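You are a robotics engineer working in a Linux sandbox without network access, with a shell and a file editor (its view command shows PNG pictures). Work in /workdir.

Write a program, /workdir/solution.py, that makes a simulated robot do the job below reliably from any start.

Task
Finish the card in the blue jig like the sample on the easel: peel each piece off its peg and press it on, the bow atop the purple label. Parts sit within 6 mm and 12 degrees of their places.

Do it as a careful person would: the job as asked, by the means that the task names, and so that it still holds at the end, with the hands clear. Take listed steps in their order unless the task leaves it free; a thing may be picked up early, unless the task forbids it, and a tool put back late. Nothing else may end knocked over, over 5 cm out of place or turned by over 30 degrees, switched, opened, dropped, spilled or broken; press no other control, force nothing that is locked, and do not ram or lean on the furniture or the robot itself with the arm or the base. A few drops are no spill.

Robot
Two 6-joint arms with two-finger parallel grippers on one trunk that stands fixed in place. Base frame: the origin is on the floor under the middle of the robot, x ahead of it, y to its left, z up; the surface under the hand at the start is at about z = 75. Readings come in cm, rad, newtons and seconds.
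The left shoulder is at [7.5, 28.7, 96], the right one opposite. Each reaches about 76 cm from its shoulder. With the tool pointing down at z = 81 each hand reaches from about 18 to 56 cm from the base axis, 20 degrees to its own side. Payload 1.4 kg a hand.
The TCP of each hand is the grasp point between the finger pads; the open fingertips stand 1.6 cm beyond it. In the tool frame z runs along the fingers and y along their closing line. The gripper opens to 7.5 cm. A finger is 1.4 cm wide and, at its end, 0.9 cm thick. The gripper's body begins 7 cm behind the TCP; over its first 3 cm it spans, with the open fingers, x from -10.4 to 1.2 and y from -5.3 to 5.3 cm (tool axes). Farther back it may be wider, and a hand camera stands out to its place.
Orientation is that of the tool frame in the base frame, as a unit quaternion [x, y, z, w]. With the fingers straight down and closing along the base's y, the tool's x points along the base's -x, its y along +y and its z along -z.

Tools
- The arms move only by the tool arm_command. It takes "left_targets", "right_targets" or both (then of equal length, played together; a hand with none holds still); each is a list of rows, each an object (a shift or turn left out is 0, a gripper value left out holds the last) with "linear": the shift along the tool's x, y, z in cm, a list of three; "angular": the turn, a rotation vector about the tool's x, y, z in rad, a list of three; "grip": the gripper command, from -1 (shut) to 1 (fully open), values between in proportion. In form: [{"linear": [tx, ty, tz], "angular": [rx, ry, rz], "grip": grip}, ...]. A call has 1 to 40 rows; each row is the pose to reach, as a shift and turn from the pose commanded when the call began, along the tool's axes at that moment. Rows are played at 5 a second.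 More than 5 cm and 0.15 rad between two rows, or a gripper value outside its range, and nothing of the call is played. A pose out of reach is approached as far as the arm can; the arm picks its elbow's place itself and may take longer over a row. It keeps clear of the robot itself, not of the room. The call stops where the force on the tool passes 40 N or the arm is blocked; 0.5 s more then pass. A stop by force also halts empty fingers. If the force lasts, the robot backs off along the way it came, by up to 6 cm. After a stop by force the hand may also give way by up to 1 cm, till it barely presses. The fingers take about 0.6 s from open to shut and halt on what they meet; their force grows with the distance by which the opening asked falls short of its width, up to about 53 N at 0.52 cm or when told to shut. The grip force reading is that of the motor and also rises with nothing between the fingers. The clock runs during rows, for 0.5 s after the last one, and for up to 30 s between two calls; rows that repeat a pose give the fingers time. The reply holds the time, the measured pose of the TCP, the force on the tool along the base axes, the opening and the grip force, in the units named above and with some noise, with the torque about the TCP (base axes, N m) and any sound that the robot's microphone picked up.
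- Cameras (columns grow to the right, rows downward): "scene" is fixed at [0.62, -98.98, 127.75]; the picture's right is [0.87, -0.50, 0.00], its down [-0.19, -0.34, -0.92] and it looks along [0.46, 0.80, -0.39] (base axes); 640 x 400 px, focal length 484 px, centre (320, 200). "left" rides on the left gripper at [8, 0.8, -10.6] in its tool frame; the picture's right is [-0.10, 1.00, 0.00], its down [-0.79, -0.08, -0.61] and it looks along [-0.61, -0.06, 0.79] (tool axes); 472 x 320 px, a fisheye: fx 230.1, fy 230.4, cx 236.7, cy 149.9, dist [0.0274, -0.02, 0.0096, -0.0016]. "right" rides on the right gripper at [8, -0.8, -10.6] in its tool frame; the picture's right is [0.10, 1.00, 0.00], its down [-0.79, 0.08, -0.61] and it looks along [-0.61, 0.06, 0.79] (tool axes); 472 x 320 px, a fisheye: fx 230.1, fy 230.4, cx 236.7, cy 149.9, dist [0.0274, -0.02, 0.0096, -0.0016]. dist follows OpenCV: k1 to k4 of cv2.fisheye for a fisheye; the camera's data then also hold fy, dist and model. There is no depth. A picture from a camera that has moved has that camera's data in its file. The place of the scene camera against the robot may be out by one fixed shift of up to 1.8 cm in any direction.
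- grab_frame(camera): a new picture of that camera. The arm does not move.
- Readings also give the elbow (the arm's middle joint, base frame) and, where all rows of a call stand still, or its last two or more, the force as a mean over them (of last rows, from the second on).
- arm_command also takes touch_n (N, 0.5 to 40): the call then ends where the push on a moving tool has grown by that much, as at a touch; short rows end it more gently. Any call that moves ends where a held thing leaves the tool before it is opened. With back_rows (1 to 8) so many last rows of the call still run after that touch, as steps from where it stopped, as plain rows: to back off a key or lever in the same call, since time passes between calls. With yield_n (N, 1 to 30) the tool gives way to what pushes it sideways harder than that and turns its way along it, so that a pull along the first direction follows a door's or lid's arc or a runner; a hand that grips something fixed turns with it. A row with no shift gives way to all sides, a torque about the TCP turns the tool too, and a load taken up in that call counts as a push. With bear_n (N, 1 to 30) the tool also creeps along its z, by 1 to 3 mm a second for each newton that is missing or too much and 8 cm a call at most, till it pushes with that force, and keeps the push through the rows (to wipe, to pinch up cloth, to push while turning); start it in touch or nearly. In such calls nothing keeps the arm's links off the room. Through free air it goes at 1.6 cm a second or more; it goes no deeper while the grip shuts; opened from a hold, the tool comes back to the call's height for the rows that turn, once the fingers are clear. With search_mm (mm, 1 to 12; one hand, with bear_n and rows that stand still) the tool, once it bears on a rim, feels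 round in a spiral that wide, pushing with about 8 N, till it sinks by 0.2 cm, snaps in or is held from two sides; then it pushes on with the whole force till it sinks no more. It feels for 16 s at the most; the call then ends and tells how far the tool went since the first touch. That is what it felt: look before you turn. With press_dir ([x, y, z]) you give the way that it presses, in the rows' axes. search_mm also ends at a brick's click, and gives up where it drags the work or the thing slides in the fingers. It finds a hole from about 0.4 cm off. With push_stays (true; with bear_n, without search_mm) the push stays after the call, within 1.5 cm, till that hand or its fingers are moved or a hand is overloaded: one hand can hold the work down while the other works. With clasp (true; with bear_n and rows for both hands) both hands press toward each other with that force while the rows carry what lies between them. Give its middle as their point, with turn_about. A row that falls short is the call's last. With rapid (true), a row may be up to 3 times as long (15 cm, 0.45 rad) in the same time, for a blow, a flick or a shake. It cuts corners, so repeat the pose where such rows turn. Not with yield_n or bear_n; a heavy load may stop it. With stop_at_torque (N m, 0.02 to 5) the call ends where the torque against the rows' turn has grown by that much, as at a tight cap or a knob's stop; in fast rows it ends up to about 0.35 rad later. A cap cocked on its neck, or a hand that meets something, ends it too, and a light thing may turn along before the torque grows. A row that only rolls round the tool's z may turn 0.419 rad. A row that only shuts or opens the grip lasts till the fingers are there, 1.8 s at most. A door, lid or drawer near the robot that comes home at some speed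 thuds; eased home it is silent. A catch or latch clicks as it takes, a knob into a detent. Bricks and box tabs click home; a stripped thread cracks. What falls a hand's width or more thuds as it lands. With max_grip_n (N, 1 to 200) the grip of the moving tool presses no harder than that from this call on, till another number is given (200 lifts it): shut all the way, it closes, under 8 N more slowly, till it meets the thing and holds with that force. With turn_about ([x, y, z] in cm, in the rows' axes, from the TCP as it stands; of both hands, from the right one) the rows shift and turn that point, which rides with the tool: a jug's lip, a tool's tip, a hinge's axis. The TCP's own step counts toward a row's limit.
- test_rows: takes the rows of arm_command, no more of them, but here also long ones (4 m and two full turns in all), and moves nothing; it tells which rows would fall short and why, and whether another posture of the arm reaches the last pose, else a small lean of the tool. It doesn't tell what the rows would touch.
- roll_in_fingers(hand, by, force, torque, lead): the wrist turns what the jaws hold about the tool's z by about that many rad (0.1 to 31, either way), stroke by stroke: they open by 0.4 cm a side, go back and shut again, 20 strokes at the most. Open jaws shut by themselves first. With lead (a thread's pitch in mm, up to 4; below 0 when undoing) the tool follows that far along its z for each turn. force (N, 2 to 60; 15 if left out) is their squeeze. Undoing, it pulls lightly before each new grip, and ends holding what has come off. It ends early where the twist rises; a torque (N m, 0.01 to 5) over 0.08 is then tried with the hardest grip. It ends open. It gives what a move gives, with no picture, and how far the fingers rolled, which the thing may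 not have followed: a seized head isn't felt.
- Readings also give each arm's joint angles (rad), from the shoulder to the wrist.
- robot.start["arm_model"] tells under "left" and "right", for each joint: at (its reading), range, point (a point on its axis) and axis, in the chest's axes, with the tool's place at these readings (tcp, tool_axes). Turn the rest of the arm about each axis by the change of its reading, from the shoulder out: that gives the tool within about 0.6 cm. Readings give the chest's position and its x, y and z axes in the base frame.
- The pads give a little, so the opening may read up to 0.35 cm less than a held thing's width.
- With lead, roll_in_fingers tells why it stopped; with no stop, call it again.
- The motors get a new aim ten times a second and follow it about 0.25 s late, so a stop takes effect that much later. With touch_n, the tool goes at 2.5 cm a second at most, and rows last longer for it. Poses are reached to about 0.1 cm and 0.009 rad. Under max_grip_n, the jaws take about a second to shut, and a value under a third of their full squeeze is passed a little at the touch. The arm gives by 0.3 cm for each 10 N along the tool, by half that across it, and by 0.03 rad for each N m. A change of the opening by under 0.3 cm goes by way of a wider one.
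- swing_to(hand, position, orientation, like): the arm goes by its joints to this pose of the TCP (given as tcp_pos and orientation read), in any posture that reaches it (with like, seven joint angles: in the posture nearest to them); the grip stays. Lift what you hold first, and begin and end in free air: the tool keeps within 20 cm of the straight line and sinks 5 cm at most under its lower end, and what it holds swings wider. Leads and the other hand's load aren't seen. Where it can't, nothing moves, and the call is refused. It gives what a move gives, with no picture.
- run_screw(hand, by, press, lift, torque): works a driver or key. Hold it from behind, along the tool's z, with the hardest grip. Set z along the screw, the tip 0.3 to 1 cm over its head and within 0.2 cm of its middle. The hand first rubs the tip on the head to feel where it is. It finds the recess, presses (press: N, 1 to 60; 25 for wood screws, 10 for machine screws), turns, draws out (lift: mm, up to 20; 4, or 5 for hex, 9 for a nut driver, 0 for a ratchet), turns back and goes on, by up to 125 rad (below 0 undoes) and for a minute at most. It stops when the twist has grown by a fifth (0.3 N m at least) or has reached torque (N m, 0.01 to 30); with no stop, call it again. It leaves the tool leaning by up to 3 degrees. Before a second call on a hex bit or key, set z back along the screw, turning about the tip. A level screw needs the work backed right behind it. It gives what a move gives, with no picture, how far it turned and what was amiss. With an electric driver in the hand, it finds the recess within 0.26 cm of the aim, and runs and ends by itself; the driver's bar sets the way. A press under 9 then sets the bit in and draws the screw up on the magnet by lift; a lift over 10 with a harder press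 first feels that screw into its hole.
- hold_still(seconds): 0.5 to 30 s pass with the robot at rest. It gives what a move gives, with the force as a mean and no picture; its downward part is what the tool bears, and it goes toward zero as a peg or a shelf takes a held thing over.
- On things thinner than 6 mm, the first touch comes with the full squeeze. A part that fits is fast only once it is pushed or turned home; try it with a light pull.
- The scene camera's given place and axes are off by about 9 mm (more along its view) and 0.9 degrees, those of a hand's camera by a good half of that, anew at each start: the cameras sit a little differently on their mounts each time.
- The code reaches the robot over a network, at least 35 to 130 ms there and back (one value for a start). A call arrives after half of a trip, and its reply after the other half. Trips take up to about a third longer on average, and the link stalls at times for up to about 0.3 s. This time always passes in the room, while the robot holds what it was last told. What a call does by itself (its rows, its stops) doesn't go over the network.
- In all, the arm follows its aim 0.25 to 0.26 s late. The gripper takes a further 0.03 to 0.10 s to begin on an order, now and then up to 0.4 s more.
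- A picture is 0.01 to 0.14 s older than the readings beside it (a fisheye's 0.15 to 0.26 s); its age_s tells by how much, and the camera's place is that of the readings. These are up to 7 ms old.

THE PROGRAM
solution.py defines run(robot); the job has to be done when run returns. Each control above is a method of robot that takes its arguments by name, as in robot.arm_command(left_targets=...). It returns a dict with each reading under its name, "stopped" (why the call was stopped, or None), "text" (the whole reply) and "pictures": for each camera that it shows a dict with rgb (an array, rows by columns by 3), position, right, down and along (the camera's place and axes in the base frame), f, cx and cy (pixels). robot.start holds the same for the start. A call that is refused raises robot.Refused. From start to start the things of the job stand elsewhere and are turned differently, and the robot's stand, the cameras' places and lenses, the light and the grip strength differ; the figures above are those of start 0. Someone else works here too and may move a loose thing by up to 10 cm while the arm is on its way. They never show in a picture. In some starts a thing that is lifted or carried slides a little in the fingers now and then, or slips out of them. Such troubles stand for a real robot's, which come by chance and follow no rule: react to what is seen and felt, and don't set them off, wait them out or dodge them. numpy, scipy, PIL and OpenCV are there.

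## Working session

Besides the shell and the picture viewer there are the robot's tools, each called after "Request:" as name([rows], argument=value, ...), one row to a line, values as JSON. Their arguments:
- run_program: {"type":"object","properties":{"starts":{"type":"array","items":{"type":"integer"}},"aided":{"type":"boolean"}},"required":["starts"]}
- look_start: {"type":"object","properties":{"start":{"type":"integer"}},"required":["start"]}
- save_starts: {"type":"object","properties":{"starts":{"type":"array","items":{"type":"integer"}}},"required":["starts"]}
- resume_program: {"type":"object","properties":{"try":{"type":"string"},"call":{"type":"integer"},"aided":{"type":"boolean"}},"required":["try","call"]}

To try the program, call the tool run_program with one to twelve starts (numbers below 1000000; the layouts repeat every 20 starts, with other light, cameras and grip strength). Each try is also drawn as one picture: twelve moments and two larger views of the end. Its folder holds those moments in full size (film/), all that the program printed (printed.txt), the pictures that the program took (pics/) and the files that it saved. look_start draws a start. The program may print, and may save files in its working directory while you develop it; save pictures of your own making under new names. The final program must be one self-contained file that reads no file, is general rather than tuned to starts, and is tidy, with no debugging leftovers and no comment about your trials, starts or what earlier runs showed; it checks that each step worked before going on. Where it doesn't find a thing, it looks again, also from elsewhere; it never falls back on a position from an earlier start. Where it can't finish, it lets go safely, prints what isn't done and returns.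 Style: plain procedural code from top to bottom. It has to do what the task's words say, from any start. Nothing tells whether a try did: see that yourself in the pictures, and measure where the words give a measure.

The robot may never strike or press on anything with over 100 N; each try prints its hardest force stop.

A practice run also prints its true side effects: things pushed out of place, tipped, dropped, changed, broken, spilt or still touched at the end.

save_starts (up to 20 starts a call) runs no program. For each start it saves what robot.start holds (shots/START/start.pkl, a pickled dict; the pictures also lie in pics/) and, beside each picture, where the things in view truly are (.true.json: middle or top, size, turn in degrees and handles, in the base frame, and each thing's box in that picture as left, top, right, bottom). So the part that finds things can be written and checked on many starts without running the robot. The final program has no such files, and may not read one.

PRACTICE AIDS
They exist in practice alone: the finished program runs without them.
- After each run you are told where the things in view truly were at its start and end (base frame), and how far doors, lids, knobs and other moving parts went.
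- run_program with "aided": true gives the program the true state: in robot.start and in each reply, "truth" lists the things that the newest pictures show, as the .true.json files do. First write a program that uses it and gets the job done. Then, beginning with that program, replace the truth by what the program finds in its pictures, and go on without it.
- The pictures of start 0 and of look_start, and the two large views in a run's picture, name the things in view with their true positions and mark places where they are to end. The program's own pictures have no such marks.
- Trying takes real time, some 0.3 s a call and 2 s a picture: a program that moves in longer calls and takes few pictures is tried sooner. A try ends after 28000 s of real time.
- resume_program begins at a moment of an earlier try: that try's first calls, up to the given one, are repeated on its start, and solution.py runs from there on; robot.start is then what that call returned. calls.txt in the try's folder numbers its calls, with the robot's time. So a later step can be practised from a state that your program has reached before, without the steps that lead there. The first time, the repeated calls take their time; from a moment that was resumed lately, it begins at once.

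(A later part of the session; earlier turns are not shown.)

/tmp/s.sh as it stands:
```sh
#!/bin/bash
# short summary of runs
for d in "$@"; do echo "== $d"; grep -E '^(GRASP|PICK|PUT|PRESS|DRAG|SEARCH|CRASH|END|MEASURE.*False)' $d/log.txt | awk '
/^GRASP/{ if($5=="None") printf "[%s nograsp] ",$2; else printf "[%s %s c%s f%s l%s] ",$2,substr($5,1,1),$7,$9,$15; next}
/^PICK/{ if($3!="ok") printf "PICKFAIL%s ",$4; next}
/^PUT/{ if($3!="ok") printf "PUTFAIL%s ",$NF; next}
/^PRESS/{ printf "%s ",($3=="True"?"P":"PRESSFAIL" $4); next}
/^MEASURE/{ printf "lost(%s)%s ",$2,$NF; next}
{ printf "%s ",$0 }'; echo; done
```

```bash
cd /workdir && /tmp/s.sh runs/033_*
```

```text
== runs/033_start17
SEARCH ['bat', 'banner', 'pumpkin', 'moon', 'label', 'bow'] [bat r c2.1 f1 l0] P SEARCH ['banner'] [banner r c1.1 f1 l0] P [pumpkin r c10.2 f0 l9] [pumpkin r c7.5 f0 l0] [pumpkin l c4.0 f1 l0] PICKFAIL#225 lost(pumpkin)#231 [pumpkin r c7.5 f0 l0] [pumpkin r c7.4 f0 l0] [pumpkin r c7.4 f0 l0] [pumpkin r c7.4 f0 l0] [pumpkin r c7.4 f0 l0] [pumpkin r c7.4 f0 l0] [pumpkin r c7.4 f0 l0] [pumpkin r c7.4 f0 l0] [moon r c1.5 f1 l0] P lost(bow)#565 [label l c6.5 f1 l-12] P [bow nograsp] [bow nograsp] DRAG bow #635 [bow nograsp] [bow nograsp] DRAG bow #647 [bow nograsp] [bow nograsp] DRAG bow #659 [bow nograsp] [bow nograsp] DRAG bow #671 [bow nograsp] [bow nograsp] DRAG bow #683 [bow nograsp] END calls 714 t 1250.3 real 1086 
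== runs/033_start19
SEARCH ['bat', 'banner', 'pumpkin', 'moon', 'label', 'bow'] [moon l c0.5 f1 l0] P [bat l c10.9 f0 l-7] [bat l c0.7 f1 l0] P [banner r c7.3 f0 l9] [banner r c3.7 f1 l0] [banner l c1.2 f1 l0] PICKFAIL#267 [banner l c0.7 f1 l0] PICKFAIL#282 [banner r c1.3 f1 l0] [banner r c2.1 f1 l0] PICKFAIL#343 P [pumpkin r c4.1 f1 l0] P [label r c13.6 f0 l-11] [label l c0.6 f1 l0] P [bow l c1.2 f1 l-9] [bow l c0.2 f1 l0] PICKFAIL#572 [bow l c5.9 f1 l0] [bow l c1.8 f1 l9] [bow l c0.2 f1 l0] P [bow l c4.3 f0 l0] [label l c0.5 f1 l0] P lost(bow)#791 [bow l c4.0 f1 l-7] P P P P END calls 887 t 1582.5 real 1221 
```

```bash
cd /workdir && awk '/^MEASURE pumpkin try 1 /,/^MEASURE pumpkin try 7/' runs/033_start17/log.txt | grep -E '^[A-Z]|put to|hover|touch|held' | cut -c1-170; awk '/^MEASURE pumpkin try 3 /,/^PICK/' runs/033_start17/log.txt | tail -12 | cut -c1-170; awk '/^MEASURE bow try 3 /,/^MEASURE bow try 5/' runs/033_start17/log.txt | grep -v look | cut -c1-200 | tail -12
```

```text
MEASURE pumpkin try 1 True (8.52 -2.21 0.82 y-31 t15) true(8.5 -2.2 0.6 y-31 t14) miss 11.23 33 #142
GRASP pumpkin ready True right cost 10.2 final 0 fall 0.07 w 5.7/7.0 lean 9 (8.19 -2.19 0.52 y-16 t11)
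  hover (8.21 -2.17 0.51 y-16 t11) (8.54 -2.19 0.81 y-31 t15) true(8.5 -2.2 0.6 y-31 t14)
  touch -0.09
  held (0.23 -0.04 -0.35 y14 t4) -> (0.13 -0.08 -0.36 y13 t4) gap 5.68 at (8.58 -1.99 2.81 y-29 t15) true(8.5 -2.0 2.6 y-30 t14)
PICK pumpkin ok #158
  put to (18.00 0.00 1.00 y-30 t0) fall 0.08
  held (0.13 -0.08 -0.36 y13 t4) -> (0.14 -0.08 -0.36 y12 t4) gap 5.68 at (17.79 -0.15 3.40 y-30 t1) true(17.8 -0.2 3.2 y-31 t1)
  held (0.14 -0.08 -0.36 y12 t4) -> (0.14 -0.08 -0.36 y12 t5) gap 5.68 at (17.95 0.09 2.10 y-30 t1) true(18.0 0.1 1.9 y-31 t1)
  touch -0.11
PUT pumpkin ok (18.00 0.32 1.06 y-30 t1) #167
MEASURE pumpkin try 2 True (18.12 0.19 1.00 y-30 t0) true(18.2 0.2 0.8 y-31 t0) miss 21.05 30 #175
GRASP pumpkin ready True right cost 7.5 final 0 fall 0.00 w 5.8/7.1 lean 0 (18.13 0.20 0.64 y-30 t0)
  hover (18.15 0.21 0.64 y-30 t0) (18.15 0.19 1.00 y-30 t0) true(18.2 0.2 0.8 y-31 t0)
  touch -0.08
  held (-0.19 0.07 -0.33 y-0 t0) -> (-0.20 0.01 -0.34 y-0 t1) gap 5.84 at (18.18 0.22 3.02 y-30 t0) true(18.2 0.2 2.9 y-31 t0)
PICK pumpkin ok #192
  put to (18.00 0.00 1.00 y-30 t0) fall 0.01
  held (-0.20 0.01 -0.34 y-0 t1) -> (-0.21 0.01 -0.34 y-1 t1) gap 5.84 at (18.06 0.09 3.13 y-30 t1) true(18.1 0.1 3.0 y-31 t0)
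  held (-0.21 0.01 -0.34 y-1 t1) -> (-0.20 0.01 -0.35 y-1 t1) gap 5.84 at (17.91 -0.09 2.06 y-30 t0) true(18.0 -0.1 1.9 y-30 t1)
  touch -0.00
PUT pumpkin ok (17.96 0.12 1.05 y-30 t1) #201
MEASURE pumpkin try 3 True (17.94 -0.01 1.00 y-31 t0) true(18.0 0.0 0.8 y-31 t0) miss 20.84 31 #209
GRASP pumpkin ready True left cost 4.0 final 1 fall 0.00 w 5.7/6.4 lean 0 (17.92 -0.05 0.64 y163 t0)
  hover (17.93 -0.05 0.64 y163 t0) (17.94 -0.01 1.00 y-31 t0) true(18.0 0.0 0.8 y-31 t0)
  touch -0.02
PICK pumpkin FAILED #225
MEASURE pumpkin try 4 False (21.28 -0.92 2.52 y-86 t11) true(21.6 -0.6 0.8 y-87 t0)  #231
MEASURE pumpkin try 5 True (21.57 -0.54 1.00 y-87 t0) true(21.6 -0.6 0.8 y-87 t0) miss 24.38 87 #238
GRASP pumpkin ready True right cost 7.5 final 0 fall 0.00 w 5.8/7.1 lean 0 (21.59 -0.54 0.64 y-87 t0)
  hover (21.62 -0.55 0.64 y-87 t0) (21.60 -0.55 1.00 y-87 t0) true(21.6 -0.6 0.8 y-87 t0)
  touch -0.03
  held (0.05 -0.05 -0.39 y-0 t0) -> (0.10 0.00 -0.39 y-0 t0) gap 5.84 at (21.70 -0.65 2.98 y-87 t0) true(21.7 -0.7 2.8 y-87 t0)
PICK pumpkin ok #258
  put to (18.00 0.00 1.00 y-30 t0) fall 0.05
  held (0.10 0.00 -0.39 y-0 t0) -> (0.09 0.01 -0.40 y-1 t1) gap 5.84 at (18.03 0.19 3.22 y-30 t0) true(18.0 0.2 3.0 y-31 t1)
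  held (0.09 0.01 -0.40 y-1 t1) -> (0.09 0.00 -0.40 y-1 t1) gap 5.84 at (18.08 -0.01 2.12 y-30 t0) true(18.1 0.0 1.9 y-30 t1)
  touch 0.00
PUT pumpkin ok (17.96 0.05 1.12 y-30 t0) #268
MEASURE pumpkin try 6 True (17.87 0.01 1.00 y-30 t0) true(17.9 0.0 0.8 y-30 t0) miss 20.77 30 #276
GRASP pumpkin ready True right cost 7.4 final 0 fall 0.00 w 5.8/7.1 lean 0 (17.88 0.03 0.64 y-30 t0)
  hover (17.89 0.04 0.64 y-30 t0) (17.88 0.03 1.00 y-30 t0) true(17.9 0.0 0.8 y-30 t0)
  touch -0.09
  held (0.06 0.00 -0.42 y-0 t0) -> (0.04 0.00 -0.42 y-1 t1) gap 5.84 at (18.01 0.09 3.03 y-30 t0) true(18.0 0.1 2.8 y-31 t0)
PICK pumpkin ok #292
  put to (18.00 0.00 1.00 y-30 t0) fall 0.10
  held (0.04 0.00 -0.42 y-1 t1) -> (0.05 0.00 -0.43 y-1 t1) gap 5.84 at (18.04 0.03 3.20 y-30 t0) true(18.0 0.0 3.0 y-31 t0)
  held (0.05 0.00 -0.43 y-1 t1) -> (0.04 0.00 -0.43 y-1 t1) gap 5.84 at (17.97 -0.01 2.23 y-30 t0) true(18.0 0.0 2.0 y-30 t1)
  touch -0.09
PUT pumpkin ok (18.10 0.26 1.07 y-30 t1) #301
MEASURE pumpkin try 7 True (17.99 0.06 1.00 y-31 t0) true(18.0 0.1 0.8 y-31 t0) miss 20.90 31 #309
   fit pumpkin (17.94 -0.01 1.00 y-31 t0) [1.] [0.94]
    #218 l n3 [-0.11 -0.18  0.86] -> (17.97 -0.01 1.43 y163 t0) F [ 0 -1  0] gap 6.42 0.0  
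  hover (17.93 -0.05 0.64 y163 t0) (17.94 -0.01 1.00 y-31 t0) true(18.0 0.0 0.8 y-31 t0)
    #219 l n6 [ 0.04 -0.04  0.89] -> (17.96 0.06 0.67 y163 t0) F [ 1 -1  2] gap 6.42 0.1  
    #220 l n3 [ 0.   -0.12  0.28] -> (18.00 -0.10 0.62 y163 t0) F [ 2 -5  6] gap 6.39 0.1  
  touch -0.02
    #221 l n2 [-0.  -0.  -0.2] -> (17.92 -0.05 0.63 y163 t0) F [-2  3  4] gap 6.38 0.1  
    #222 l n2 [-0.   -0.   -0.11] -> (17.98 -0.12 0.66 y163 t0) F [ 1 -4  2] gap 6.39 0.0  
    #223 l n2 [] max_g=7.5 -> (17.84 -0.22 0.60 y163 t0) F [0 0 1] gap 0.01 34.2  
    #224 l n7 [-0.04 -0.05 -3.2 ] -> (17.92 -0.08 3.58 y163 t0) F [ 0 -1 -1] gap 0.01 34.5  
    #225 l n2 [] max_g=200 -> (17.92 -0.18 3.59 y163 t0) F [-1  2 -1] gap 7.51 0.1  
PICK pumpkin FAILED #225
MEASURE bow try 3 True (16.78 -10.36 0.28 y-140 t0) true(16.8 -10.4 0.4 y-139 t0) miss 21.61 140 #635
GRASP bow ready True None
DRAG bow #635
    #636 l n4 [-0.11 -0.16 -0.09] -> (14.84 -5.11 3.48 y-60 t20) F [ 2 -2 -1] gap 7.5 0.2  
   fit bow (16.77 -10.36 0.28 y-140 t0) [0.94] [0.84]
    #639 l n4 [-0.12 -0.07 -0.04] -> (14.81 -5.04 3.46 y-60 t20) F [-3  2  1] gap 7.5 0.0  
MEASURE bow try 4 True (16.77 -10.36 0.28 y-141 t0) true(16.8 -10.4 0.4 y-139 t0) miss 21.60 141 #641
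GRASP bow ready True None
    #642 l n4 [-0.1   0.1   0.04] -> (14.71 -5.06 3.42 y-60 t20) F [ 1 -2 -1] gap 7.5 0.0  
   fit bow (16.76 -10.35 0.28 y-141 t0) [0.95] [0.83]
    #645 l n4 [-0.   -0.03 -0.  ] -> (14.81 -4.96 3.52 y-60 t20) F [-2  2  1] gap 7.5 0.0  
MEASURE bow try 5 True (16.76 -10.36 0.28 y-141 t0) true(16.8 -10.4 0.4 y-139 t0) miss 21.59 141 #647
```

```bash
cd /workdir && awk '/^MEASURE banner try 2 /,/^PRESS banner/' runs/033_start19/log.txt | grep -vE 'look' | cut -c1-150 | awk '/^MEASURE banner try 3/{p=1} p' | head -75
```

```text
MEASURE banner try 3 True (0.67 -4.83 2.79 y-0 t0) true(1.8 -4.8 1.0 y0 t0) miss 2.10 1 #260
GRASP banner ready True left cost 1.2 final 1 fall 0.24 w 5.0/6.3 lean 0 (0.67 -4.83 2.19 y-90 t0)
    #261 l n17 [2.8  0.16 1.96] -> (3.32 -4.93 8.28 y-179 t19) F [-2  2  0] gap 7.47 0.0  ["left hand out of reach, approached as far as the arm can: 
    #262 l n17 [2.87 0.12 1.98] -> (0.73 -4.70 5.48 y-90 t0) F [-2  2  1] gap 7.47 0.1  
    #263 l n2 [] max_g=200 -> (0.70 -4.73 5.47 y-90 t0) F [ 0 -1  0] gap 6.29 0.0  
   fit banner (1.49 -5.64 2.80 y-1 t0) [1.] [0.94]
  hover None (0.67 -4.83 2.79 y-0 t0) true(1.8 -4.8 1.0 y0 t0)
    #266 l n7 [ 0.03  0.07 -3.2 ] -> (0.59 -4.73 8.58 y-90 t0) F [ 1  0 -3] gap 6.29 0.1  
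    #267 l n2 [] max_g=200 -> (0.63 -4.70 8.62 y-90 t0) F [ 0  0 -2] gap 7.47 0.1  
PICK banner FAILED #267
    #268 l n10 [-6.11 -0.47  3.81] -> (0.83 0.77 4.62 y-90 t30) F [-4  2  1] gap 7.47 0.1  
    #271 l n10 [ 4.2  -1.03 -1.21] -> (2.07 -1.51 7.82 y-90 t10) F [ 2 -3  0] gap 7.47 0.1  
    #274 l n15 [ 2.66 -1.31 -0.18] -> (3.86 -4.17 7.70 y-165 t20) F [0 0 0] gap 7.47 0.0  
MEASURE banner try 4 True (1.71 -4.82 1.20 y-0 t0) true(1.8 -4.8 1.0 y0 t0) miss 0.33 0 #276
GRASP banner ready True left cost 0.7 final 1 fall 0.00 w 5.0/6.3 lean 0 (1.71 -4.82 0.84 y-90 t0)
    #277 l n15 [ 2.77 -0.18  2.75] -> (1.77 -4.94 4.13 y-91 t0) F [ 0 -1  1] gap 7.47 0.0  
    #278 l n2 [] max_g=200 -> (1.74 -4.98 4.13 y-90 t0) F [0 0 0] gap 6.29 0.0  
   fit banner (1.72 -4.83 1.20 y-0 t0) [1.] [0.74]
  hover None (1.71 -4.82 1.20 y-0 t0) true(1.8 -4.8 1.0 y0 t0)
    #281 l n7 [ 0.03  0.06 -3.2 ] -> (1.77 -4.92 7.22 y-91 t0) F [ 0  0 -2] gap 6.29 0.1  
    #282 l n2 [] max_g=200 -> (1.76 -4.93 7.24 y-91 t0) F [ 0  0 -2] gap 7.47 0.2  
PICK banner FAILED #282
    #283 l n8 [-5.71 -0.34  3.05] -> (1.88 0.58 4.06 y-90 t20) F [-3  2  0] gap 7.47 0.0  
   fit banner (1.73 -4.83 1.20 y-0 t0) [1.] [0.99]
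    #286 l n11 [ 5.04 -0.78 -0.85] -> (3.15 -3.23 6.79 y-120 t19) F [ 1 -1  0] gap 7.47 0.0  
   fit banner (1.73 -4.83 1.20 y-0 t0) [1.] [0.99]
    #289 l n17 [ 0.78  1.93 -0.29] -> (0.52 -3.00 6.83 y-45 t20) F [-1  4  0] gap 7.47 0.0  
MEASURE banner try 5 True (1.73 -4.83 1.20 y-0 t0) true(1.8 -4.8 1.0 y0 t0) miss 0.31 0 #291
GRASP banner ready True right cost 1.3 final 1 fall 0.00 w 5.0/6.3 lean 0 (1.73 -4.83 0.84 y-90 t0)
    #292 l n23 [-29.17  13.55  -5.74] -> (-26.84 5.52 22.39 y-90 t0) F [-3 -1 -2] gap 7.47 0.0  
    #293 r n24 [ 8.92 51.17 14.25] -> (1.44 -4.52 3.89 y-90 t0) F [-2 -4  0] gap 7.45 0.2  
    #294 r n2 [] max_g=200 -> (1.42 -4.56 3.80 y-90 t0) F [-1 -2  0] gap 6.26 0.0  
   fit banner (1.72 -4.87 1.20 y-0 t0) [1.] [0.98]
    #297 r n4 [ 0.47 -0.24  1.41] -> (1.75 -4.96 2.21 y-91 t0) F [-3 -5  2] gap 6.26 0.2  
   fit banner (1.72 -4.87 1.20 y-0 t0) [1.] [0.75]
    #300 r n2 [-0.01  0.08  0.52] -> (1.80 -5.01 1.58 y-90 t0) F [1 2 0] gap 6.26 0.1  
    #301 r n2 [-0.15  0.08  0.06] -> (1.59 -4.77 1.67 y-90 t0) F [-1 -3  0] gap 6.26 0.1  
    #302 r n2 [ 0.1  -0.12  0.13] -> (1.66 -4.91 1.47 y-90 t0) F [ 1  5 -1] gap 6.26 0.1  
  hover (1.72 -4.87 0.84 y-90 t0) (1.72 -4.87 1.20 y-0 t0) true(1.8 -4.8 1.0 y0 t0)
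    #303 r n5 [ 0.01 -0.08  0.72] -> (1.73 -4.85 0.96 y-90 t0) F [0 0 2] gap 6.26 0.1  
    #304 r n3 [0.05 0.   0.36] -> (1.71 -4.90 0.75 y-90 t0) F [2 3 8] gap 6.24 0.1  
  touch -0.09
    #305 r n2 [-0.01  0.01 -0.23] -> (1.68 -4.88 0.83 y-90 t0) F [0 0 3] gap 6.24 0.0  
    #306 r n2 [-0.01  0.   -0.1 ] -> (1.67 -4.92 0.83 y-90 t0) F [3 4 3] gap 6.24 0.1  
    #307 r n2 [-0.01  0.   -0.08] -> (1.67 -4.92 0.83 y-90 t0) F [1 5 2] gap 6.27 0.1  
    #308 r n2 [] max_g=7.5 -> (1.79 -4.89 0.77 y-91 t0) F [-1 -2  1] gap 4.96 9.9  
    #309 r n7 [-0.15  0.05 -2.19] -> (1.88 -4.89 2.81 y-90 t0) F [ 1  1 -2] gap 4.96 9.8  
   fit banner (1.81 -4.90 3.26 y-1 t1) [0.81] [0.99]
  held (-0.02 0.07 -0.43 y-90 t0) -> (-0.00 0.02 -0.43 y-90 t1) gap 4.96 at (1.81 -4.90 3.26 y-1 t1) true(1.8 -4.8 3.0 y0 t0)
PICK banner ok #311
  put to (2.04 -4.84 1.20 y0 t0) fall 0.09
    #312 r n4 [-0.05 -0.23 -0.05] -> (1.98 -4.78 2.98 y-90 t1) F [ 3  5 -1] gap 4.96 10.5  
   fit banner (1.99 -4.82 3.47 y-0 t1) [0.81] [0.99]
  held (-0.00 0.02 -0.43 y-90 t1) -> (0.00 0.01 -0.43 y-90 t2) gap 4.96 at (1.99 -4.82 3.47 y-0 t1) true(2.0 -4.7 3.2 y0 t1)
    #315 r n4 [ 0.13 -0.06  1.16] -> (2.09 -4.92 1.95 y-90 t2) F [ 1  2 -1] gap 4.96 9.7  
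   fit banner (2.04 -4.88 2.36 y0 t0) [0.8] [0.68]
  held (0.00 0.01 -0.43 y-90 t2) -> (0.00 0.01 -0.43 y-90 t2) gap 4.96 at (2.04 -4.88 2.36 y0 t0) true(2.1 -4.8 2.1 y0 t2)
    #318 r n3 [ 0.01 -0.01  0.52] -> (2.08 -4.73 1.37 y-90 t2) F [1 0 1] gap 4.96 9.8  
    #319 r n4 [0.14 0.03 0.48] -> (2.06 -4.86 0.91 y-90 t2) F [-1 -2  1] gap 4.96 9.3  
  touch -0.08
    #320 r n2 [] max_g=200 -> (2.08 -4.78 0.82 y-90 t2) F [ 0 -1  1] gap 5.75 0.0  
PUT banner ok (2.07 -4.80 1.16 y-0 t0) #320
    #321 r n7 [-0.31  0.06 -3.18] -> (2.09 -4.78 3.83 y-90 t2) F [ 0  0 -1] gap 5.75 0.1  
    #322 r n2 [] max_g=200 -> (1.92 -4.79 4.08 y-90 t2) F [ 0 -1 -1] gap 7.52 0.1  
    #323 r n11 [-5.03 -2.61  1.4 ] -> (3.78 0.18 3.77 y-120 t20) F [-2 -2  2] gap 7.52 0.0  
   fit banner (2.04 -4.81 1.20 y0 t0) [1.] [0.98]
    #326 r n10 [ 5.06  0.7  -1.78] -> (2.27 -2.60 6.29 y-120 t20) F [2 6 0] gap 7.52 0.1  
   fit banner (2.04 -4.81 1.20 y0 t0) [1.] [0.98]
    #329 r n14 [ 1.37  1.03 -0.68] -> (0.15 -3.64 6.18 y-60 t20) F [ 0  0 -1] gap 7.52 0.1  
    #332 r n24 [ 10.13 -48.58 -21.53] -> (49.21 5.05 22.54 y-90 t0) F [-1  0  0] gap 7.52 0.0  
    #333 l n18 [  9.77 -30.51  13.83] -> (3.69 -5.02 8.54 y-178 t20) F [-2  2  0] gap 7.47 0.0  ["left hand out of reach, approached as far as the arm
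    #334 l n4 [-0.39  0.03  0.35] -> (4.09 -5.01 8.38 y180 t20) F [0 0 0] gap 7.47 0.1  
MEASURE banner try 6 True (0.93 -4.81 2.88 y1 t2) true(2.0 -4.8 1.0 y0 t0) miss 2.01 2 #336
GRASP banner ready True right cost 2.1 final 1 fall 0.25 w 5.0/6.3 lean 0 (0.92 -4.82 2.28 y-89 t2)
    #337 l n18 [ 23.95  10.34 -23.01] -> (-26.77 5.68 22.38 y-91 t0) F [-3  0 -1] gap 7.47 0.0  
```

```bash
cd /workdir; ls; wc -l src/*; cat build.sh; cat /tmp/s.sh; cat sub.py; ls runs | tail -20
```

```text
__pycache__
all.pkl
build.sh
dev.py
easelL.npy
fing.py
lay.py
loc.py
mont.py
off.py
pics
runs
shots
shots.pkl
solution.py
src
start0
sub.py
tex.pkl
tr.py
up.py
v
vb.py
   70 src/00_head.py
   80 src/10_geometry.py
  170 src/20_arm.py
  214 src/30_camera.py
  118 src/40_map.py
  180 src/45_pieces.py
  116 src/50_survey.py
  101 src/60_find.py
  108 src/70_plan.py
  293 src/80_act.py
   35 src/bond.py
    6 src/collect.py
    1 src/dev.py
   75 src/logbot.py
   21 src/probe.py
   25 src/tilt.py
 1613 total
#!/bin/bash
cd /workdir; cat src/[0-9]*.py $( [ -n "$1" ] && echo src/logbot.py src/$1.py ) > solution.py; python -m py_compile solution.py
#!/bin/bash
# short summary of runs
for d in "$@"; do echo "== $d"; grep -E '^(GRASP|PICK|PUT|PRESS|DRAG|SEARCH|CRASH|END|MEASURE.*False)' $d/log.txt | awk '
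/^GRASP/{ if($5=="None") printf "[%s nograsp] ",$2; else printf "[%s %s c%s f%s l%s] ",$2,substr($5,1,1),$7,$9,$15; next}
/^PICK/{ if($3!="ok") printf "PICKFAIL%s ",$4; next}
/^PUT/{ if($3!="ok") printf "PUTFAIL%s ",$NF; next}
/^PRESS/{ printf "%s ",($3=="True"?"P":"PRESSFAIL" $4); next}
/^MEASURE/{ printf "lost(%s)%s ",$2,$NF; next}
{ printf "%s ",$0 }'; echo; done
def sub(f,a,b):
    s=open(f).read(); assert s.count(a)==1,(f,a,s.count(a)); open(f,'w').write(s.replace(a,b))
def cut(f,a,b,new):
    s=open(f).read(); assert s.count(a)==1,(f,a,s.count(a)); i=s.index(a); j=s.index(b,i+len(a)) if b else len(s); open(f,'w').write(s[:i]+new+s[j:])
021_start2
022_start2
023_start2
024_start2
025_start2
026_start2
027_start2
028_start12
028_start3
029_start0
029_start17
029_start19
029_start9
030_start18
030_start3
031_start3
032_start17
032_start19
033_start17
033_start19
```

```bash
cd /workdir; cat src/00_head.py src/10_geometry.py src/20_arm.py
```

```text
"""Finish the card in the blue jig: take each piece, lay it in its place and press it on.

Lengths are in cm. The card's frame has its origin on the table under the middle of the card,
x to the card's right, y to its top and z up.
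"""
from itertools import product

import cv2
import numpy as np
from numpy.linalg import inv
from scipy.ndimage import map_coordinates, maximum_filter1d
from scipy.optimize import least_squares
from scipy.spatial.transform import Rotation
from scipy.special import ndtr

UP = np.array([0.0, 0.0, 1.0])
HANDS = {"left": 1, "right": -1}
TABLE_Z = 75.0
SAG = 0.4

# The gripper, in the tool's axes from the fingertips; a finger's y counts outward from its pad.
TIP = 1.6
FULL_GAP = 7.5
JOINT_SPARE = np.array([0.1, 0.1, 0.0, 0.45, 0.03, 0.1, 0.06])
FINGER_OUTLINE = [(-3.59, 0, -4.5), (-2.09, 0, -2.1), (-0.4, 0, -0.05), (0.6, 0, 0), (0.6, 0.3, 0),
                  (0.88, 0.61, -3.06), (0.92, 1.96, -6.4)]
FINGER_PARTS = [FINGER_OUTLINE[1:6] + [(0.88, 0, -3.06)],
                FINGER_OUTLINE[:2] + FINGER_OUTLINE[5:] + [(-6.5, 0, -8), (0.9, 0, -8), (0.9, 2.3, -7.5)]]
# The steps that enclose a finger: height above the tip, back, front, thickness, and the number of points along and across.
FINGER_LEVELS = [(-0.04, -0.72, 0.72, 0.9, 3, 3), (1.12, -3.15, 0.9, 1.0, 6, 2), (2.9, -5.1, 1.0, 1.4, 8, 2),
                 (4.7, -7.2, 1.0, 2.0, 6, 2), (6.4, -9.0, 1.0, 2.4, 6, 2)]
BODY_EDGE = (1.2, 0, -8.2)
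CAMERA_AXES = {hand: [(-0.0975 * side, 0.9952, 0), (-0.787, -0.077 * side, -0.612), (-0.609, -0.0596 * side, 0.791)]
               for hand, side in HANDS.items()}

COLOURS = {name: np.array(rgb, float) for name, rgb in {
    "card": (46, 36, 38), "jig": (92, 138, 165), "mat": (190, 151, 158), "wood": (207, 172, 127),
    "white": (240, 236, 228), "tape": (110, 170, 155), "brown": (115, 88, 58), "grey": (135, 133, 128),
    "yellow": (262, 255, 145), "purple": (117, 67, 148), "orange": (250, 148, 63), "lilac": (175, 123, 200),
    "green": (165, 195, 95), "navy": (90, 82, 112), "black": (52, 50, 50)}.items()}

# The station's plates: colour, colour around it, bounds (x0, x1, y0, y1), height of top and of foot.
PLATES = [("card", "jig", (-5.44, 5.44, -7.05, 7.05), 0.8, 0.8),
          ("jig", "mat", (-6.86, 6.86, -8.46, 8.46), 0.8, 0.0),
          ("wood", "mat", (10.6, 32.43, -7.92, 7.92), 0.6, 0.0),
          ("mat", "white", (-27.6, 34.98, -11.48, 12.97), 0.0, 0.0)]

PEGS = [(14.3, 3.98), (22.3, 3.98), (29.5, 3.98), (14.3, -4.5), (22.1, -4.5), (29.0, -4.5)]
PEG_RADIUS, PEG_TOP = 0.6, 2.55
# Room left for the tools behind the mat (bounds, height), and for the easel until its place is known.
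KEEP_OUT = [((0.1, 2.9, 17.1, 19.9), 9.5), ((16, 23, 19.7, 25), 6.5), ((16, 23, 25, 34), 8.5), ((34.5, 63, 20.5, 40), 2.0),
            ((-40, -4, 24, 50), 18.0)]
EASEL_ROOM = ((-30, -7, -11, 22), 15.3)
# The easel about the middle of its foot: half width, half depth, height, and the slope and middle of the sample.
EASEL_X, EASEL_Y, EASEL_TOP, SAMPLE_SLOPE, SAMPLE_MIDDLE = 6.8, 6.1, 15.0, 0.956, (0, -1.32, 6.28)
TABLE_EDGE = -12.0
# The slab that carries the arms (base frame), and the distance from it that the arms keep with these parts of the hand.
SLAB_FRONT, SLAB_BOTTOM, SLAB_TOP, SLAB_SPARE = 15.0, 79.8, 85.0, 1.6
SHELL = [((-9.4, 0.7, -6.1, 6.1), (5.0, 6.2, 7.4, 8.7)), ((-7.4, 0.9, -3.1, 3.1), (10, 12, 14, 16, 19, 22)),
         ((7.7, 9.4, -1.6, 1.6), (12.6, 14, 15.5))]
CELL, MAP_ORIGIN, MAP_SHAPE = 0.1, np.array([-45.0, -60.0]), (1100, 1200)

# Where the left hand stops to look for the station (x, y, yaw; base frame); the right one mirrors it.
FIRST_LOOKS = [[(37, 12, -0.5), (35, 26, -0.6)], [(42, 10, -1.0), (33, 30, 0.3)], [(30, 14, 0.0), (42, 32, -1.2)]]
SURVEY = [(20, 9), (33, -6), (4, -4), (33, 9), (20, -6), (8, 8), (42, 0), (25, 18), (10, 17), (-4, 10), (42, 14)]
OPEN_GROUND = np.array([18.0, 2.0])
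LEANS = np.radians([-30, -20, -10, 0, 10, 20, 30])
GRIP_N, PRESS_N = 7.5, 13
TRIES = 12


# ---------------------------------------------------------------- geometry

def pose(R, p):
    R, p = np.asarray(R, float), np.asarray(p, float)
    T = np.zeros(np.broadcast_shapes(R.shape[:-2], p.shape[:-1]) + (4, 4))
    T[..., :3, :3], T[..., :3, 3], T[..., 3, 3] = R, p, 1
    return T


def turn(v):
    """Rotation matrices of rotation vectors."""
    v = np.array(v, float)
    return Rotation.from_rotvec(v.reshape(-1, 3)).as_matrix().reshape(v.shape + (3,))


def rotation_vector(R):
    return Rotation.from_matrix(np.array(R).reshape(-1, 3, 3)).as_rotvec().reshape(R.shape[:-1])


def spin(angle):
    return turn(np.multiply.outer(angle, UP))


def flat(x, y, z, yaw=0.0):
    return pose(spin(yaw), np.stack(np.broadcast_arrays(x, y, z), -1))


def heading(T):
    return np.arctan2(T[..., 1, 0], T[..., 0, 0])


def carry(T, points):
    """Points (n by 3) taken through one pose or through a stack of poses."""
    return points @ np.swapaxes(T[..., :3, :3], -1, -2) + T[..., None, :3, 3]


def nudge(T, x):
    """T turned about its own origin by x[:3] and shifted by x[3:], in the outer axes."""
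    return pose(turn(x[..., :3]) @ T[..., :3, :3], T[..., :3, 3] + x[..., 3:])


def difference(A, B):
    """The nudge that takes B to A."""
    R = A[..., :3, :3] @ np.swapaxes(B[..., :3, :3], -1, -2)
    return np.concatenate([rotation_vector(R), A[..., :3, 3] - B[..., :3, 3]], -1)


def raised(T, height):
    return flat(0, 0, height) @ T


def pointing_down(yaw, lean=0.0):
    """Tool axes with the camera behind the fingers, as seen along yaw, and the tips leaning ahead."""
    return spin(yaw) @ np.diag([-1.0, 1, -1]) @ turn(np.multiply.outer(lean, [0, -1.0, 0]))


def box(x0, x1, y0, y1):
    return np.array([[x0, y0], [x1, y0], [x1, y1], [x0, y1]], float)


def oval(x, y, rx, ry):
    a = np.linspace(0, 2 * np.pi, 48, endpoint=False)
    return np.c_[x + rx * np.cos(a), y + ry * np.sin(a)]


def along_rim(corners, step):
    """Points round a polygon, at most a step apart."""
    return np.concatenate([np.linspace(a, b, int(np.linalg.norm(b - a) / step) + 1, endpoint=False)
                           for a, b in zip(corners, np.roll(corners, -1, 0))])


def lattice(xs, ys, z=0.0):
    return np.stack(np.broadcast_arrays(*np.meshgrid(xs, ys), z), -1).astype(float)


def soft(error, scale):
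    """Residuals whose squares let outliers count for little."""
    return np.sign(error) * np.sqrt(np.log1p((error / scale) ** 2))


# ---------------------------------------------------------------- the arms
# Poses are those of the fingertips in the card's frame unless a name says otherwise.

def read_tips(w, hand, q):
    """Where the motors put the fingertips (base frame), and the Jacobian there."""
    model = w["start"]["arm_model"][hand]
    T, joints = pose(np.array(w["start"]["chest axes"]).T, w["start"]["chest position"]), []
    for i, (axis, point, at) in enumerate(zip(np.array(model["axis"]), np.array(model["point"]), model["at"])):
        R = turn(np.multiply.outer(q[..., i] - at, axis))
        T = T @ pose(R, point - R @ point)
        joints.append((T[..., :3, :3] @ axis, T[..., :3, :3] @ point + T[..., :3, 3]))
    T = T @ pose(np.array(model["tool_axes"]).T, model["tcp"]) @ flat(0, 0, TIP)
    return T, np.stack([np.concatenate([a, np.cross(a, T[..., :3, 3] - p)], -1) for a, p in joints], -1)


def error_modes(T, J):
    """How likely offsets of the joints, of the tool and of the station shift the fingertips."""
    H = np.zeros(J.shape[:-1] + (16,))
    H[..., :7] = 0.035 * J
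    H[..., :3, 7:10], H[..., 3:, 10:13] = 0.01 * T[..., :3, :3], 0.2 * T[..., :3, :3]
    H[..., 3:, 13:] = np.eye(3)
    return H


def true_tips(w, hand, q):
    """Where the fingertips really are, by what the hand's camera has shown so far."""
    fit = w["fit"][hand]
    T, J = read_tips(w, hand, q)
    nearby = np.exp(-((q - fit["q"]) ** 2).sum(-1) / 0.5)[..., None]
    return inv(w["station"]) @ nudge(T, error_modes(T, J) @ fit["offsets"] + nearby * fit["rest"]), J


def blank_fit():
    return {"A": np.eye(16), "b": np.zeros(16), "offsets": np.zeros(16), "q": 0.0, "rest": np.zeros(6), "views": 0}


def learn_tips(w, hand, q, seen):
    fit = w["fit"][hand]
    T, J = read_tips(w, hand, q)
    H, error = error_modes(T, J), difference(w["station"] @ seen, T)
    weight = np.repeat([0.006, 0.15], 3) ** -2
    fit["A"] += H.T @ (weight[:, None] * H)
    fit["b"] += H.T @ (weight * error)
    offsets = np.linalg.solve(fit["A"], fit["b"])
    fit.update(offsets=offsets, q=q, rest=error - H @ offsets, views=fit["views"] + 1)


def joints_for(w, hand, goal):
    """Joint angles for the poses, and how far they stay inside the joints' ranges (below 0: out of reach)."""
    model = w["start"]["arm_model"][hand]
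    low, high = np.array(model["range"]).T
    q = np.zeros(goal.shape[:-2] + (7,)) + model["at"]
    weight = np.repeat([20.0, 1.0], 3)
    for _ in range(14):
        T, J = true_tips(w, hand, q)
        error = (weight * difference(w["station"] @ goal, w["station"] @ T))[..., None]
        Jt = np.swapaxes(J, -1, -2) * weight
        step = np.linalg.solve(Jt @ np.swapaxes(Jt, -1, -2) + np.eye(7), Jt @ error)[..., 0]
        q = q + np.clip(step, -0.6, 0.6)
        q[..., :6] = np.clip(q[..., :6], low[:6], high[:6])
        q[..., 6] = (q[..., 6] + np.pi) % (2 * np.pi) - np.pi
    room = np.minimum(q - low, high - q) - JOINT_SPARE
    return q, np.where(np.abs(error).max((-1, -2)) < 0.1, room[..., high > low].min(-1), -1.0)


def joints(w, hand):
    return np.array(w["reading"][hand + "_joint angles"])


def tips(w, hand):
    return true_tips(w, hand, joints(w, hand))[0]


def gap(w, hand):
    return w["reading"][hand + "_finger_gap"]


def bearing(w, hand):
    """The upward force on the tool."""
    return w["reading"][hand + "_contact_force"][2]


def command(w, hand, rows, **options):
    """Play the rows; gives the reason for a stop, or None."""
    try:
        w["reading"] = reply = w["robot"].arm_command(**{hand + "_targets": rows}, **options)
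    except w["robot"].Refused as refusal:
        return f"refused: {refusal}"
    if "left the tool" in (reply["stopped"] or ""):
        w["load"].pop(hand, None)
    return reply["stopped"] or ("out of reach" if "out of reach" in reply["text"] else None)


def rest(w, hand):
    """Wait until the arm stands still."""
    for _ in range(6):
        before = joints(w, hand)
        w["reading"] = w["robot"].hold_still(seconds=0.5)
        if np.abs(joints(w, hand) - before).max() < 0.005:
            return


def follow(w, hand, path, step, **options):
    """Go through the poses in rows of at most step cm."""
    q = np.concatenate([[joints(w, hand)], joints_for(w, hand, path)[0]])
    read, fine = read_tips(w, hand, q)[0] @ flat(0, 0, -TIP), []
    for last, T in zip(read, read[1:]):
        move = difference(T, last)
        count = int(max(np.linalg.norm(move[3:]) / step, np.linalg.norm(move[:3]) / 0.13)) + 1
        fine += [nudge(last, move * (i + 1) / count) for i in range(count)]
    origin = read[0]
    while fine:
        local = inv(origin) @ np.array(fine[:38])
        count = int(np.argmax(np.r_[np.abs(heading(local)) > 2.6, True]))
        rows = [{"linear": T[:3, 3].tolist(), "angular": rotation_vector(T[:3, :3]).tolist()} for T in local[:count]]
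        origin, fine = fine[count - 1], fine[count:]
        stopped = command(w, hand, rows + rows[-1:], **options)
        if stopped:
            return stopped
    return None


def glide(w, hand, goal, step=1.5, **options):
    return follow(w, hand, goal[None], step, **options)


def is_at(w, hand, goal, distance, angle):
    miss = difference(goal, tips(w, hand))
    return np.linalg.norm(miss[3:] * [1, 1, 0.6]) < distance and np.linalg.norm(miss[:3]) < angle


def settle(w, hand, goal):
    """Close in on a pose nearby, against the joints' friction. True when there."""
    for _ in range(4):
        if is_at(w, hand, goal, 0.12, 0.025) or glide(w, hand, goal, 0.8):
            break
    return is_at(w, hand, goal, 0.35, 0.06)


def travel(w, hand, goal):
    """Go to a pose by a way that the wrist can turn and that passes over everything. True when there."""
    loaded = holds(w, hand)
    for attempt in range(3):
        here, q = tips(w, hand), joints(w, hand)
        there = joints_for(w, hand, goal)[0]
        move = goal[:3, 3] - here[:3, 3]
        share = np.linspace(0, 1, int(max(np.linalg.norm(move) / 2.5, np.abs(there - q).max() / 0.1)) + 2)[:, None]
        path = true_tips(w, hand, q + share * (there - q))[0]
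        path[:, :3, 3] = here[:3, 3] + share * move
        path[-1] = goal
        if len(path) > 2:
            path[:, 2, 3] += maximum_filter1d(np.maximum(0, 1.2 - headroom(w, path, hand)), 3)
            path = off_slab(w, hand, path, 0.7 + attempt)
            path[:, 2, 3] += maximum_filter1d(np.maximum(0, 1.2 - headroom(w, path, hand)), 3)
        stopped = follow(w, hand, np.concatenate([path, goal[None]]), 3.0 if loaded else 4.0)
        if not stopped and is_at(w, hand, goal, 1.0, 0.08):
            return True
        if loaded and not holds(w, hand):
            break
    return False


def holds(w, hand):
    return hand in w["load"] and gap(w, hand) > 0.6


def set_gap(w, hand, width, force=200):
    return command(w, hand, [{"grip": float(np.clip(2 * width / FULL_GAP - 1, -1, 1))}] * 2, max_grip_n=force)
```

```bash
cd /workdir; cat src/70_plan.py
```

```text
# ---------------------------------------------------------------- planning a grasp

def rise(heights, poses, gaps):
    """How far the poses must rise for the fingers to be free at all these gaps."""
    return np.max([-clearance(heights, poses, finger_points(g)).min(-1) for g in gaps], 0).clip(0)


def grasps(piece, at, heights, makeshift=False):
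    """The ways to grip a piece at a pose; with makeshift, also the poorer ones that a tight spot may call for."""
    frames, widths, costs = grips_of(piece["name"], piece["outline"], makeshift)
    leans = np.radians(np.arange(-24, 33, 4)) if makeshift else LEANS
    index, lean, along, spare = (a.ravel() for a in np.meshgrid(np.arange(len(frames)), leans,
                                                                [1, 0] if at[2, 2] < 0.995 else [1], [1.3, 0.7]))
    frames, width = at @ frames[index], widths[index]
    slope = np.arcsin(frames[:, 2, 1])
    R = spin(np.arctan2(-frames[:, 0, 1], frames[:, 1, 1])) @ turn(np.outer(slope * along, [1, 0, 0])) @ pointing_down(0, lean)
    corner = 0.45 * np.clip(lean / 0.35, -1, 1)
    underside, sink = frames[:, :3, 3] - piece["face"] * at[:3, 2], -0.12 if piece["name"] == "bow" else 0.2
    poses = pose(R, underside - corner[:, None] * R[:, :, 0] - sink * UP)
    skewed = width / 2 * np.abs(np.sin(slope)) * (1 - along)
    poses[:, 2, 3] -= skewed
    opening = np.minimum(width + spare, FULL_GAP)
    lift = rise(heights, poses, [opening, width])
    poses[:, 2, 3] += lift
    bite = 0.6 - np.maximum(0, lift - 0.2 * np.abs(np.sin(lean)))
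    cost = costs[index] + 3 * np.abs(lean) + 14 * lean ** 2 + 1.0 * (spare < 1) + 12 * np.maximum(0, 0.4 - bite)
    cost += 3 * skewed + 2 * np.abs(slope)
    ways = {"pose": poses, "width": width, "opening": opening, "grounded": lift > 0.15, "cost": cost}
    return {key: values[bite > 0.24] for key, values in ways.items()}


def releases(w, hand, held, width, places, heights):
    """For each hold (the piece in the tool's axes) and each place: the tool's pose, the fall left, and the cost."""
    poses = places @ inv(held)[:, None]
    width = np.broadcast_to(width[:, None], poses.shape[:2])
    fall = rise(heights, poses, [width, width + 0.7])
    poses[..., 2, 3] += fall
    return poses, fall, effort(w, hand, poses) + 4 * fall + 20 * np.maximum(0, fall - 0.6)


def goals(piece):
    return piece["goal"] @ flat(0, 0, 0, np.radians(np.arange(0, 360, 20 if piece["name"] == "moon" else 360)))


def waiting_places(w, piece, heights):
    """Free, level places beside the card where a piece can be gripped anew, and the cost of going on from each."""
    radius = np.linalg.norm(piece["outline"], axis=1).max() + 1.5
    points = lattice(np.arange(9, 42.0), np.arange(-8, 19.0)).reshape(-1, 3)
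    around = height_at(heights, points[:, None] + np.concatenate([np.c_[oval(0, 0, r, r), np.zeros(48)]
                                                                  for r in np.linspace(0, radius, 8)]))
    points[:, 2] = around.max(1) + piece["face"]
    points = points[(np.ptp(around, axis=1) < 0.05) & (around.max(1) < 0.7)]
    spots = []
    for point in points[np.argsort(np.linalg.norm(carry(w["station"], points)[:, :2] - [36, 0], axis=1))]:
        if len(spots) < 8 and all(np.linalg.norm(point - other) > 5 for other in spots):
            spots.append(point)
    places = np.array([flat(*point, yaw) for point in spots for yaw in np.radians(np.arange(0, 360, 30))]).reshape(-1, 4, 4)
    level = flat(0, 0, piece["face"])
    ways = grasps(piece, level, np.zeros(MAP_SHAPE))
    held, onward = inv(ways["pose"]) @ level, 14 + 0.1 * places[:, 0, 3]
    for hand in HANDS:
        cost = ways["cost"] + releases(w, hand, held, ways["width"], goals(piece), heights)[2].min(1)
        for i in np.argsort(cost)[:8]:
            if cost[i] < 14:
                onward = np.minimum(onward, cost[i] + effort(w, hand, places @ inv(held[i])))
    return places, onward


def best_delivery(w, piece, options, heights, ready):
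    """Among options (hand, holds, widths, costs), the cheapest way to the goal or else to a waiting place."""
    best = {"cost": np.inf}
    for final in (True, False) if ready else (False,):
        if best["cost"] < 7:
            break
        places, onward = (goals(piece), 0) if final else waiting_places(w, piece, heights)
        for hand, held, width, cost in options:
            order = np.argsort(cost)[:1500 // max(1, len(places))]
            order = order[cost[order] < np.inf]
            if len(order) and len(places):
                poses, fall, total = releases(w, hand, held[order], width[order], places, heights)
                total += cost[order, None] + onward + (0 if final else 4)
                total[fall > (0.75 if final else 1.5)] = np.inf
                i, j = np.unravel_index(total.argmin(), total.shape)
                if total[i, j] < best["cost"]:
                    best = {"cost": total[i, j], "hand": hand, "index": order[i], "place": places[j], "final": final,
                            "fall": fall[i, j]}
    return best if best["cost"] < np.inf else None


def choose_grasp(w, piece, ready):
    """The hand and the grasp that bring a piece nearest to its goal, or None."""
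    heights = widened(obstacles(w, piece), 0.15)
    for makeshift in (False, True):
        ways, options = grasps(piece, piece["pose"], heights, makeshift), []
        for hand in HANDS if len(ways["cost"]) else []:
            cost = ways["cost"] + effort(w, hand, ways["pose"]) + 0.5 * blindness(w, hand, ways["pose"])
            for failed_hand, failed in piece["failed"]:
                miss = difference(ways["pose"], failed)
                alike = (np.linalg.norm(miss[:, :3], axis=1) < 0.4) & (np.linalg.norm(miss[:, 3:], axis=1) < 1.5)
                same = (np.linalg.norm(miss[:, :3], axis=1) < 0.06) & (np.linalg.norm(miss[:, 3:], axis=1) < 0.3)
                cost += (2 * alike + 2 * same) * (hand == failed_hand)
            options.append((hand, inv(ways["pose"]) @ piece["pose"], ways["width"], cost))
        best = best_delivery(w, piece, options, heights, ready)
        if best and best["cost"] < 11:
            break
    return best and dict(best, **{key: values[best["index"]] for key, values in ways.items() if key != "cost"})
```

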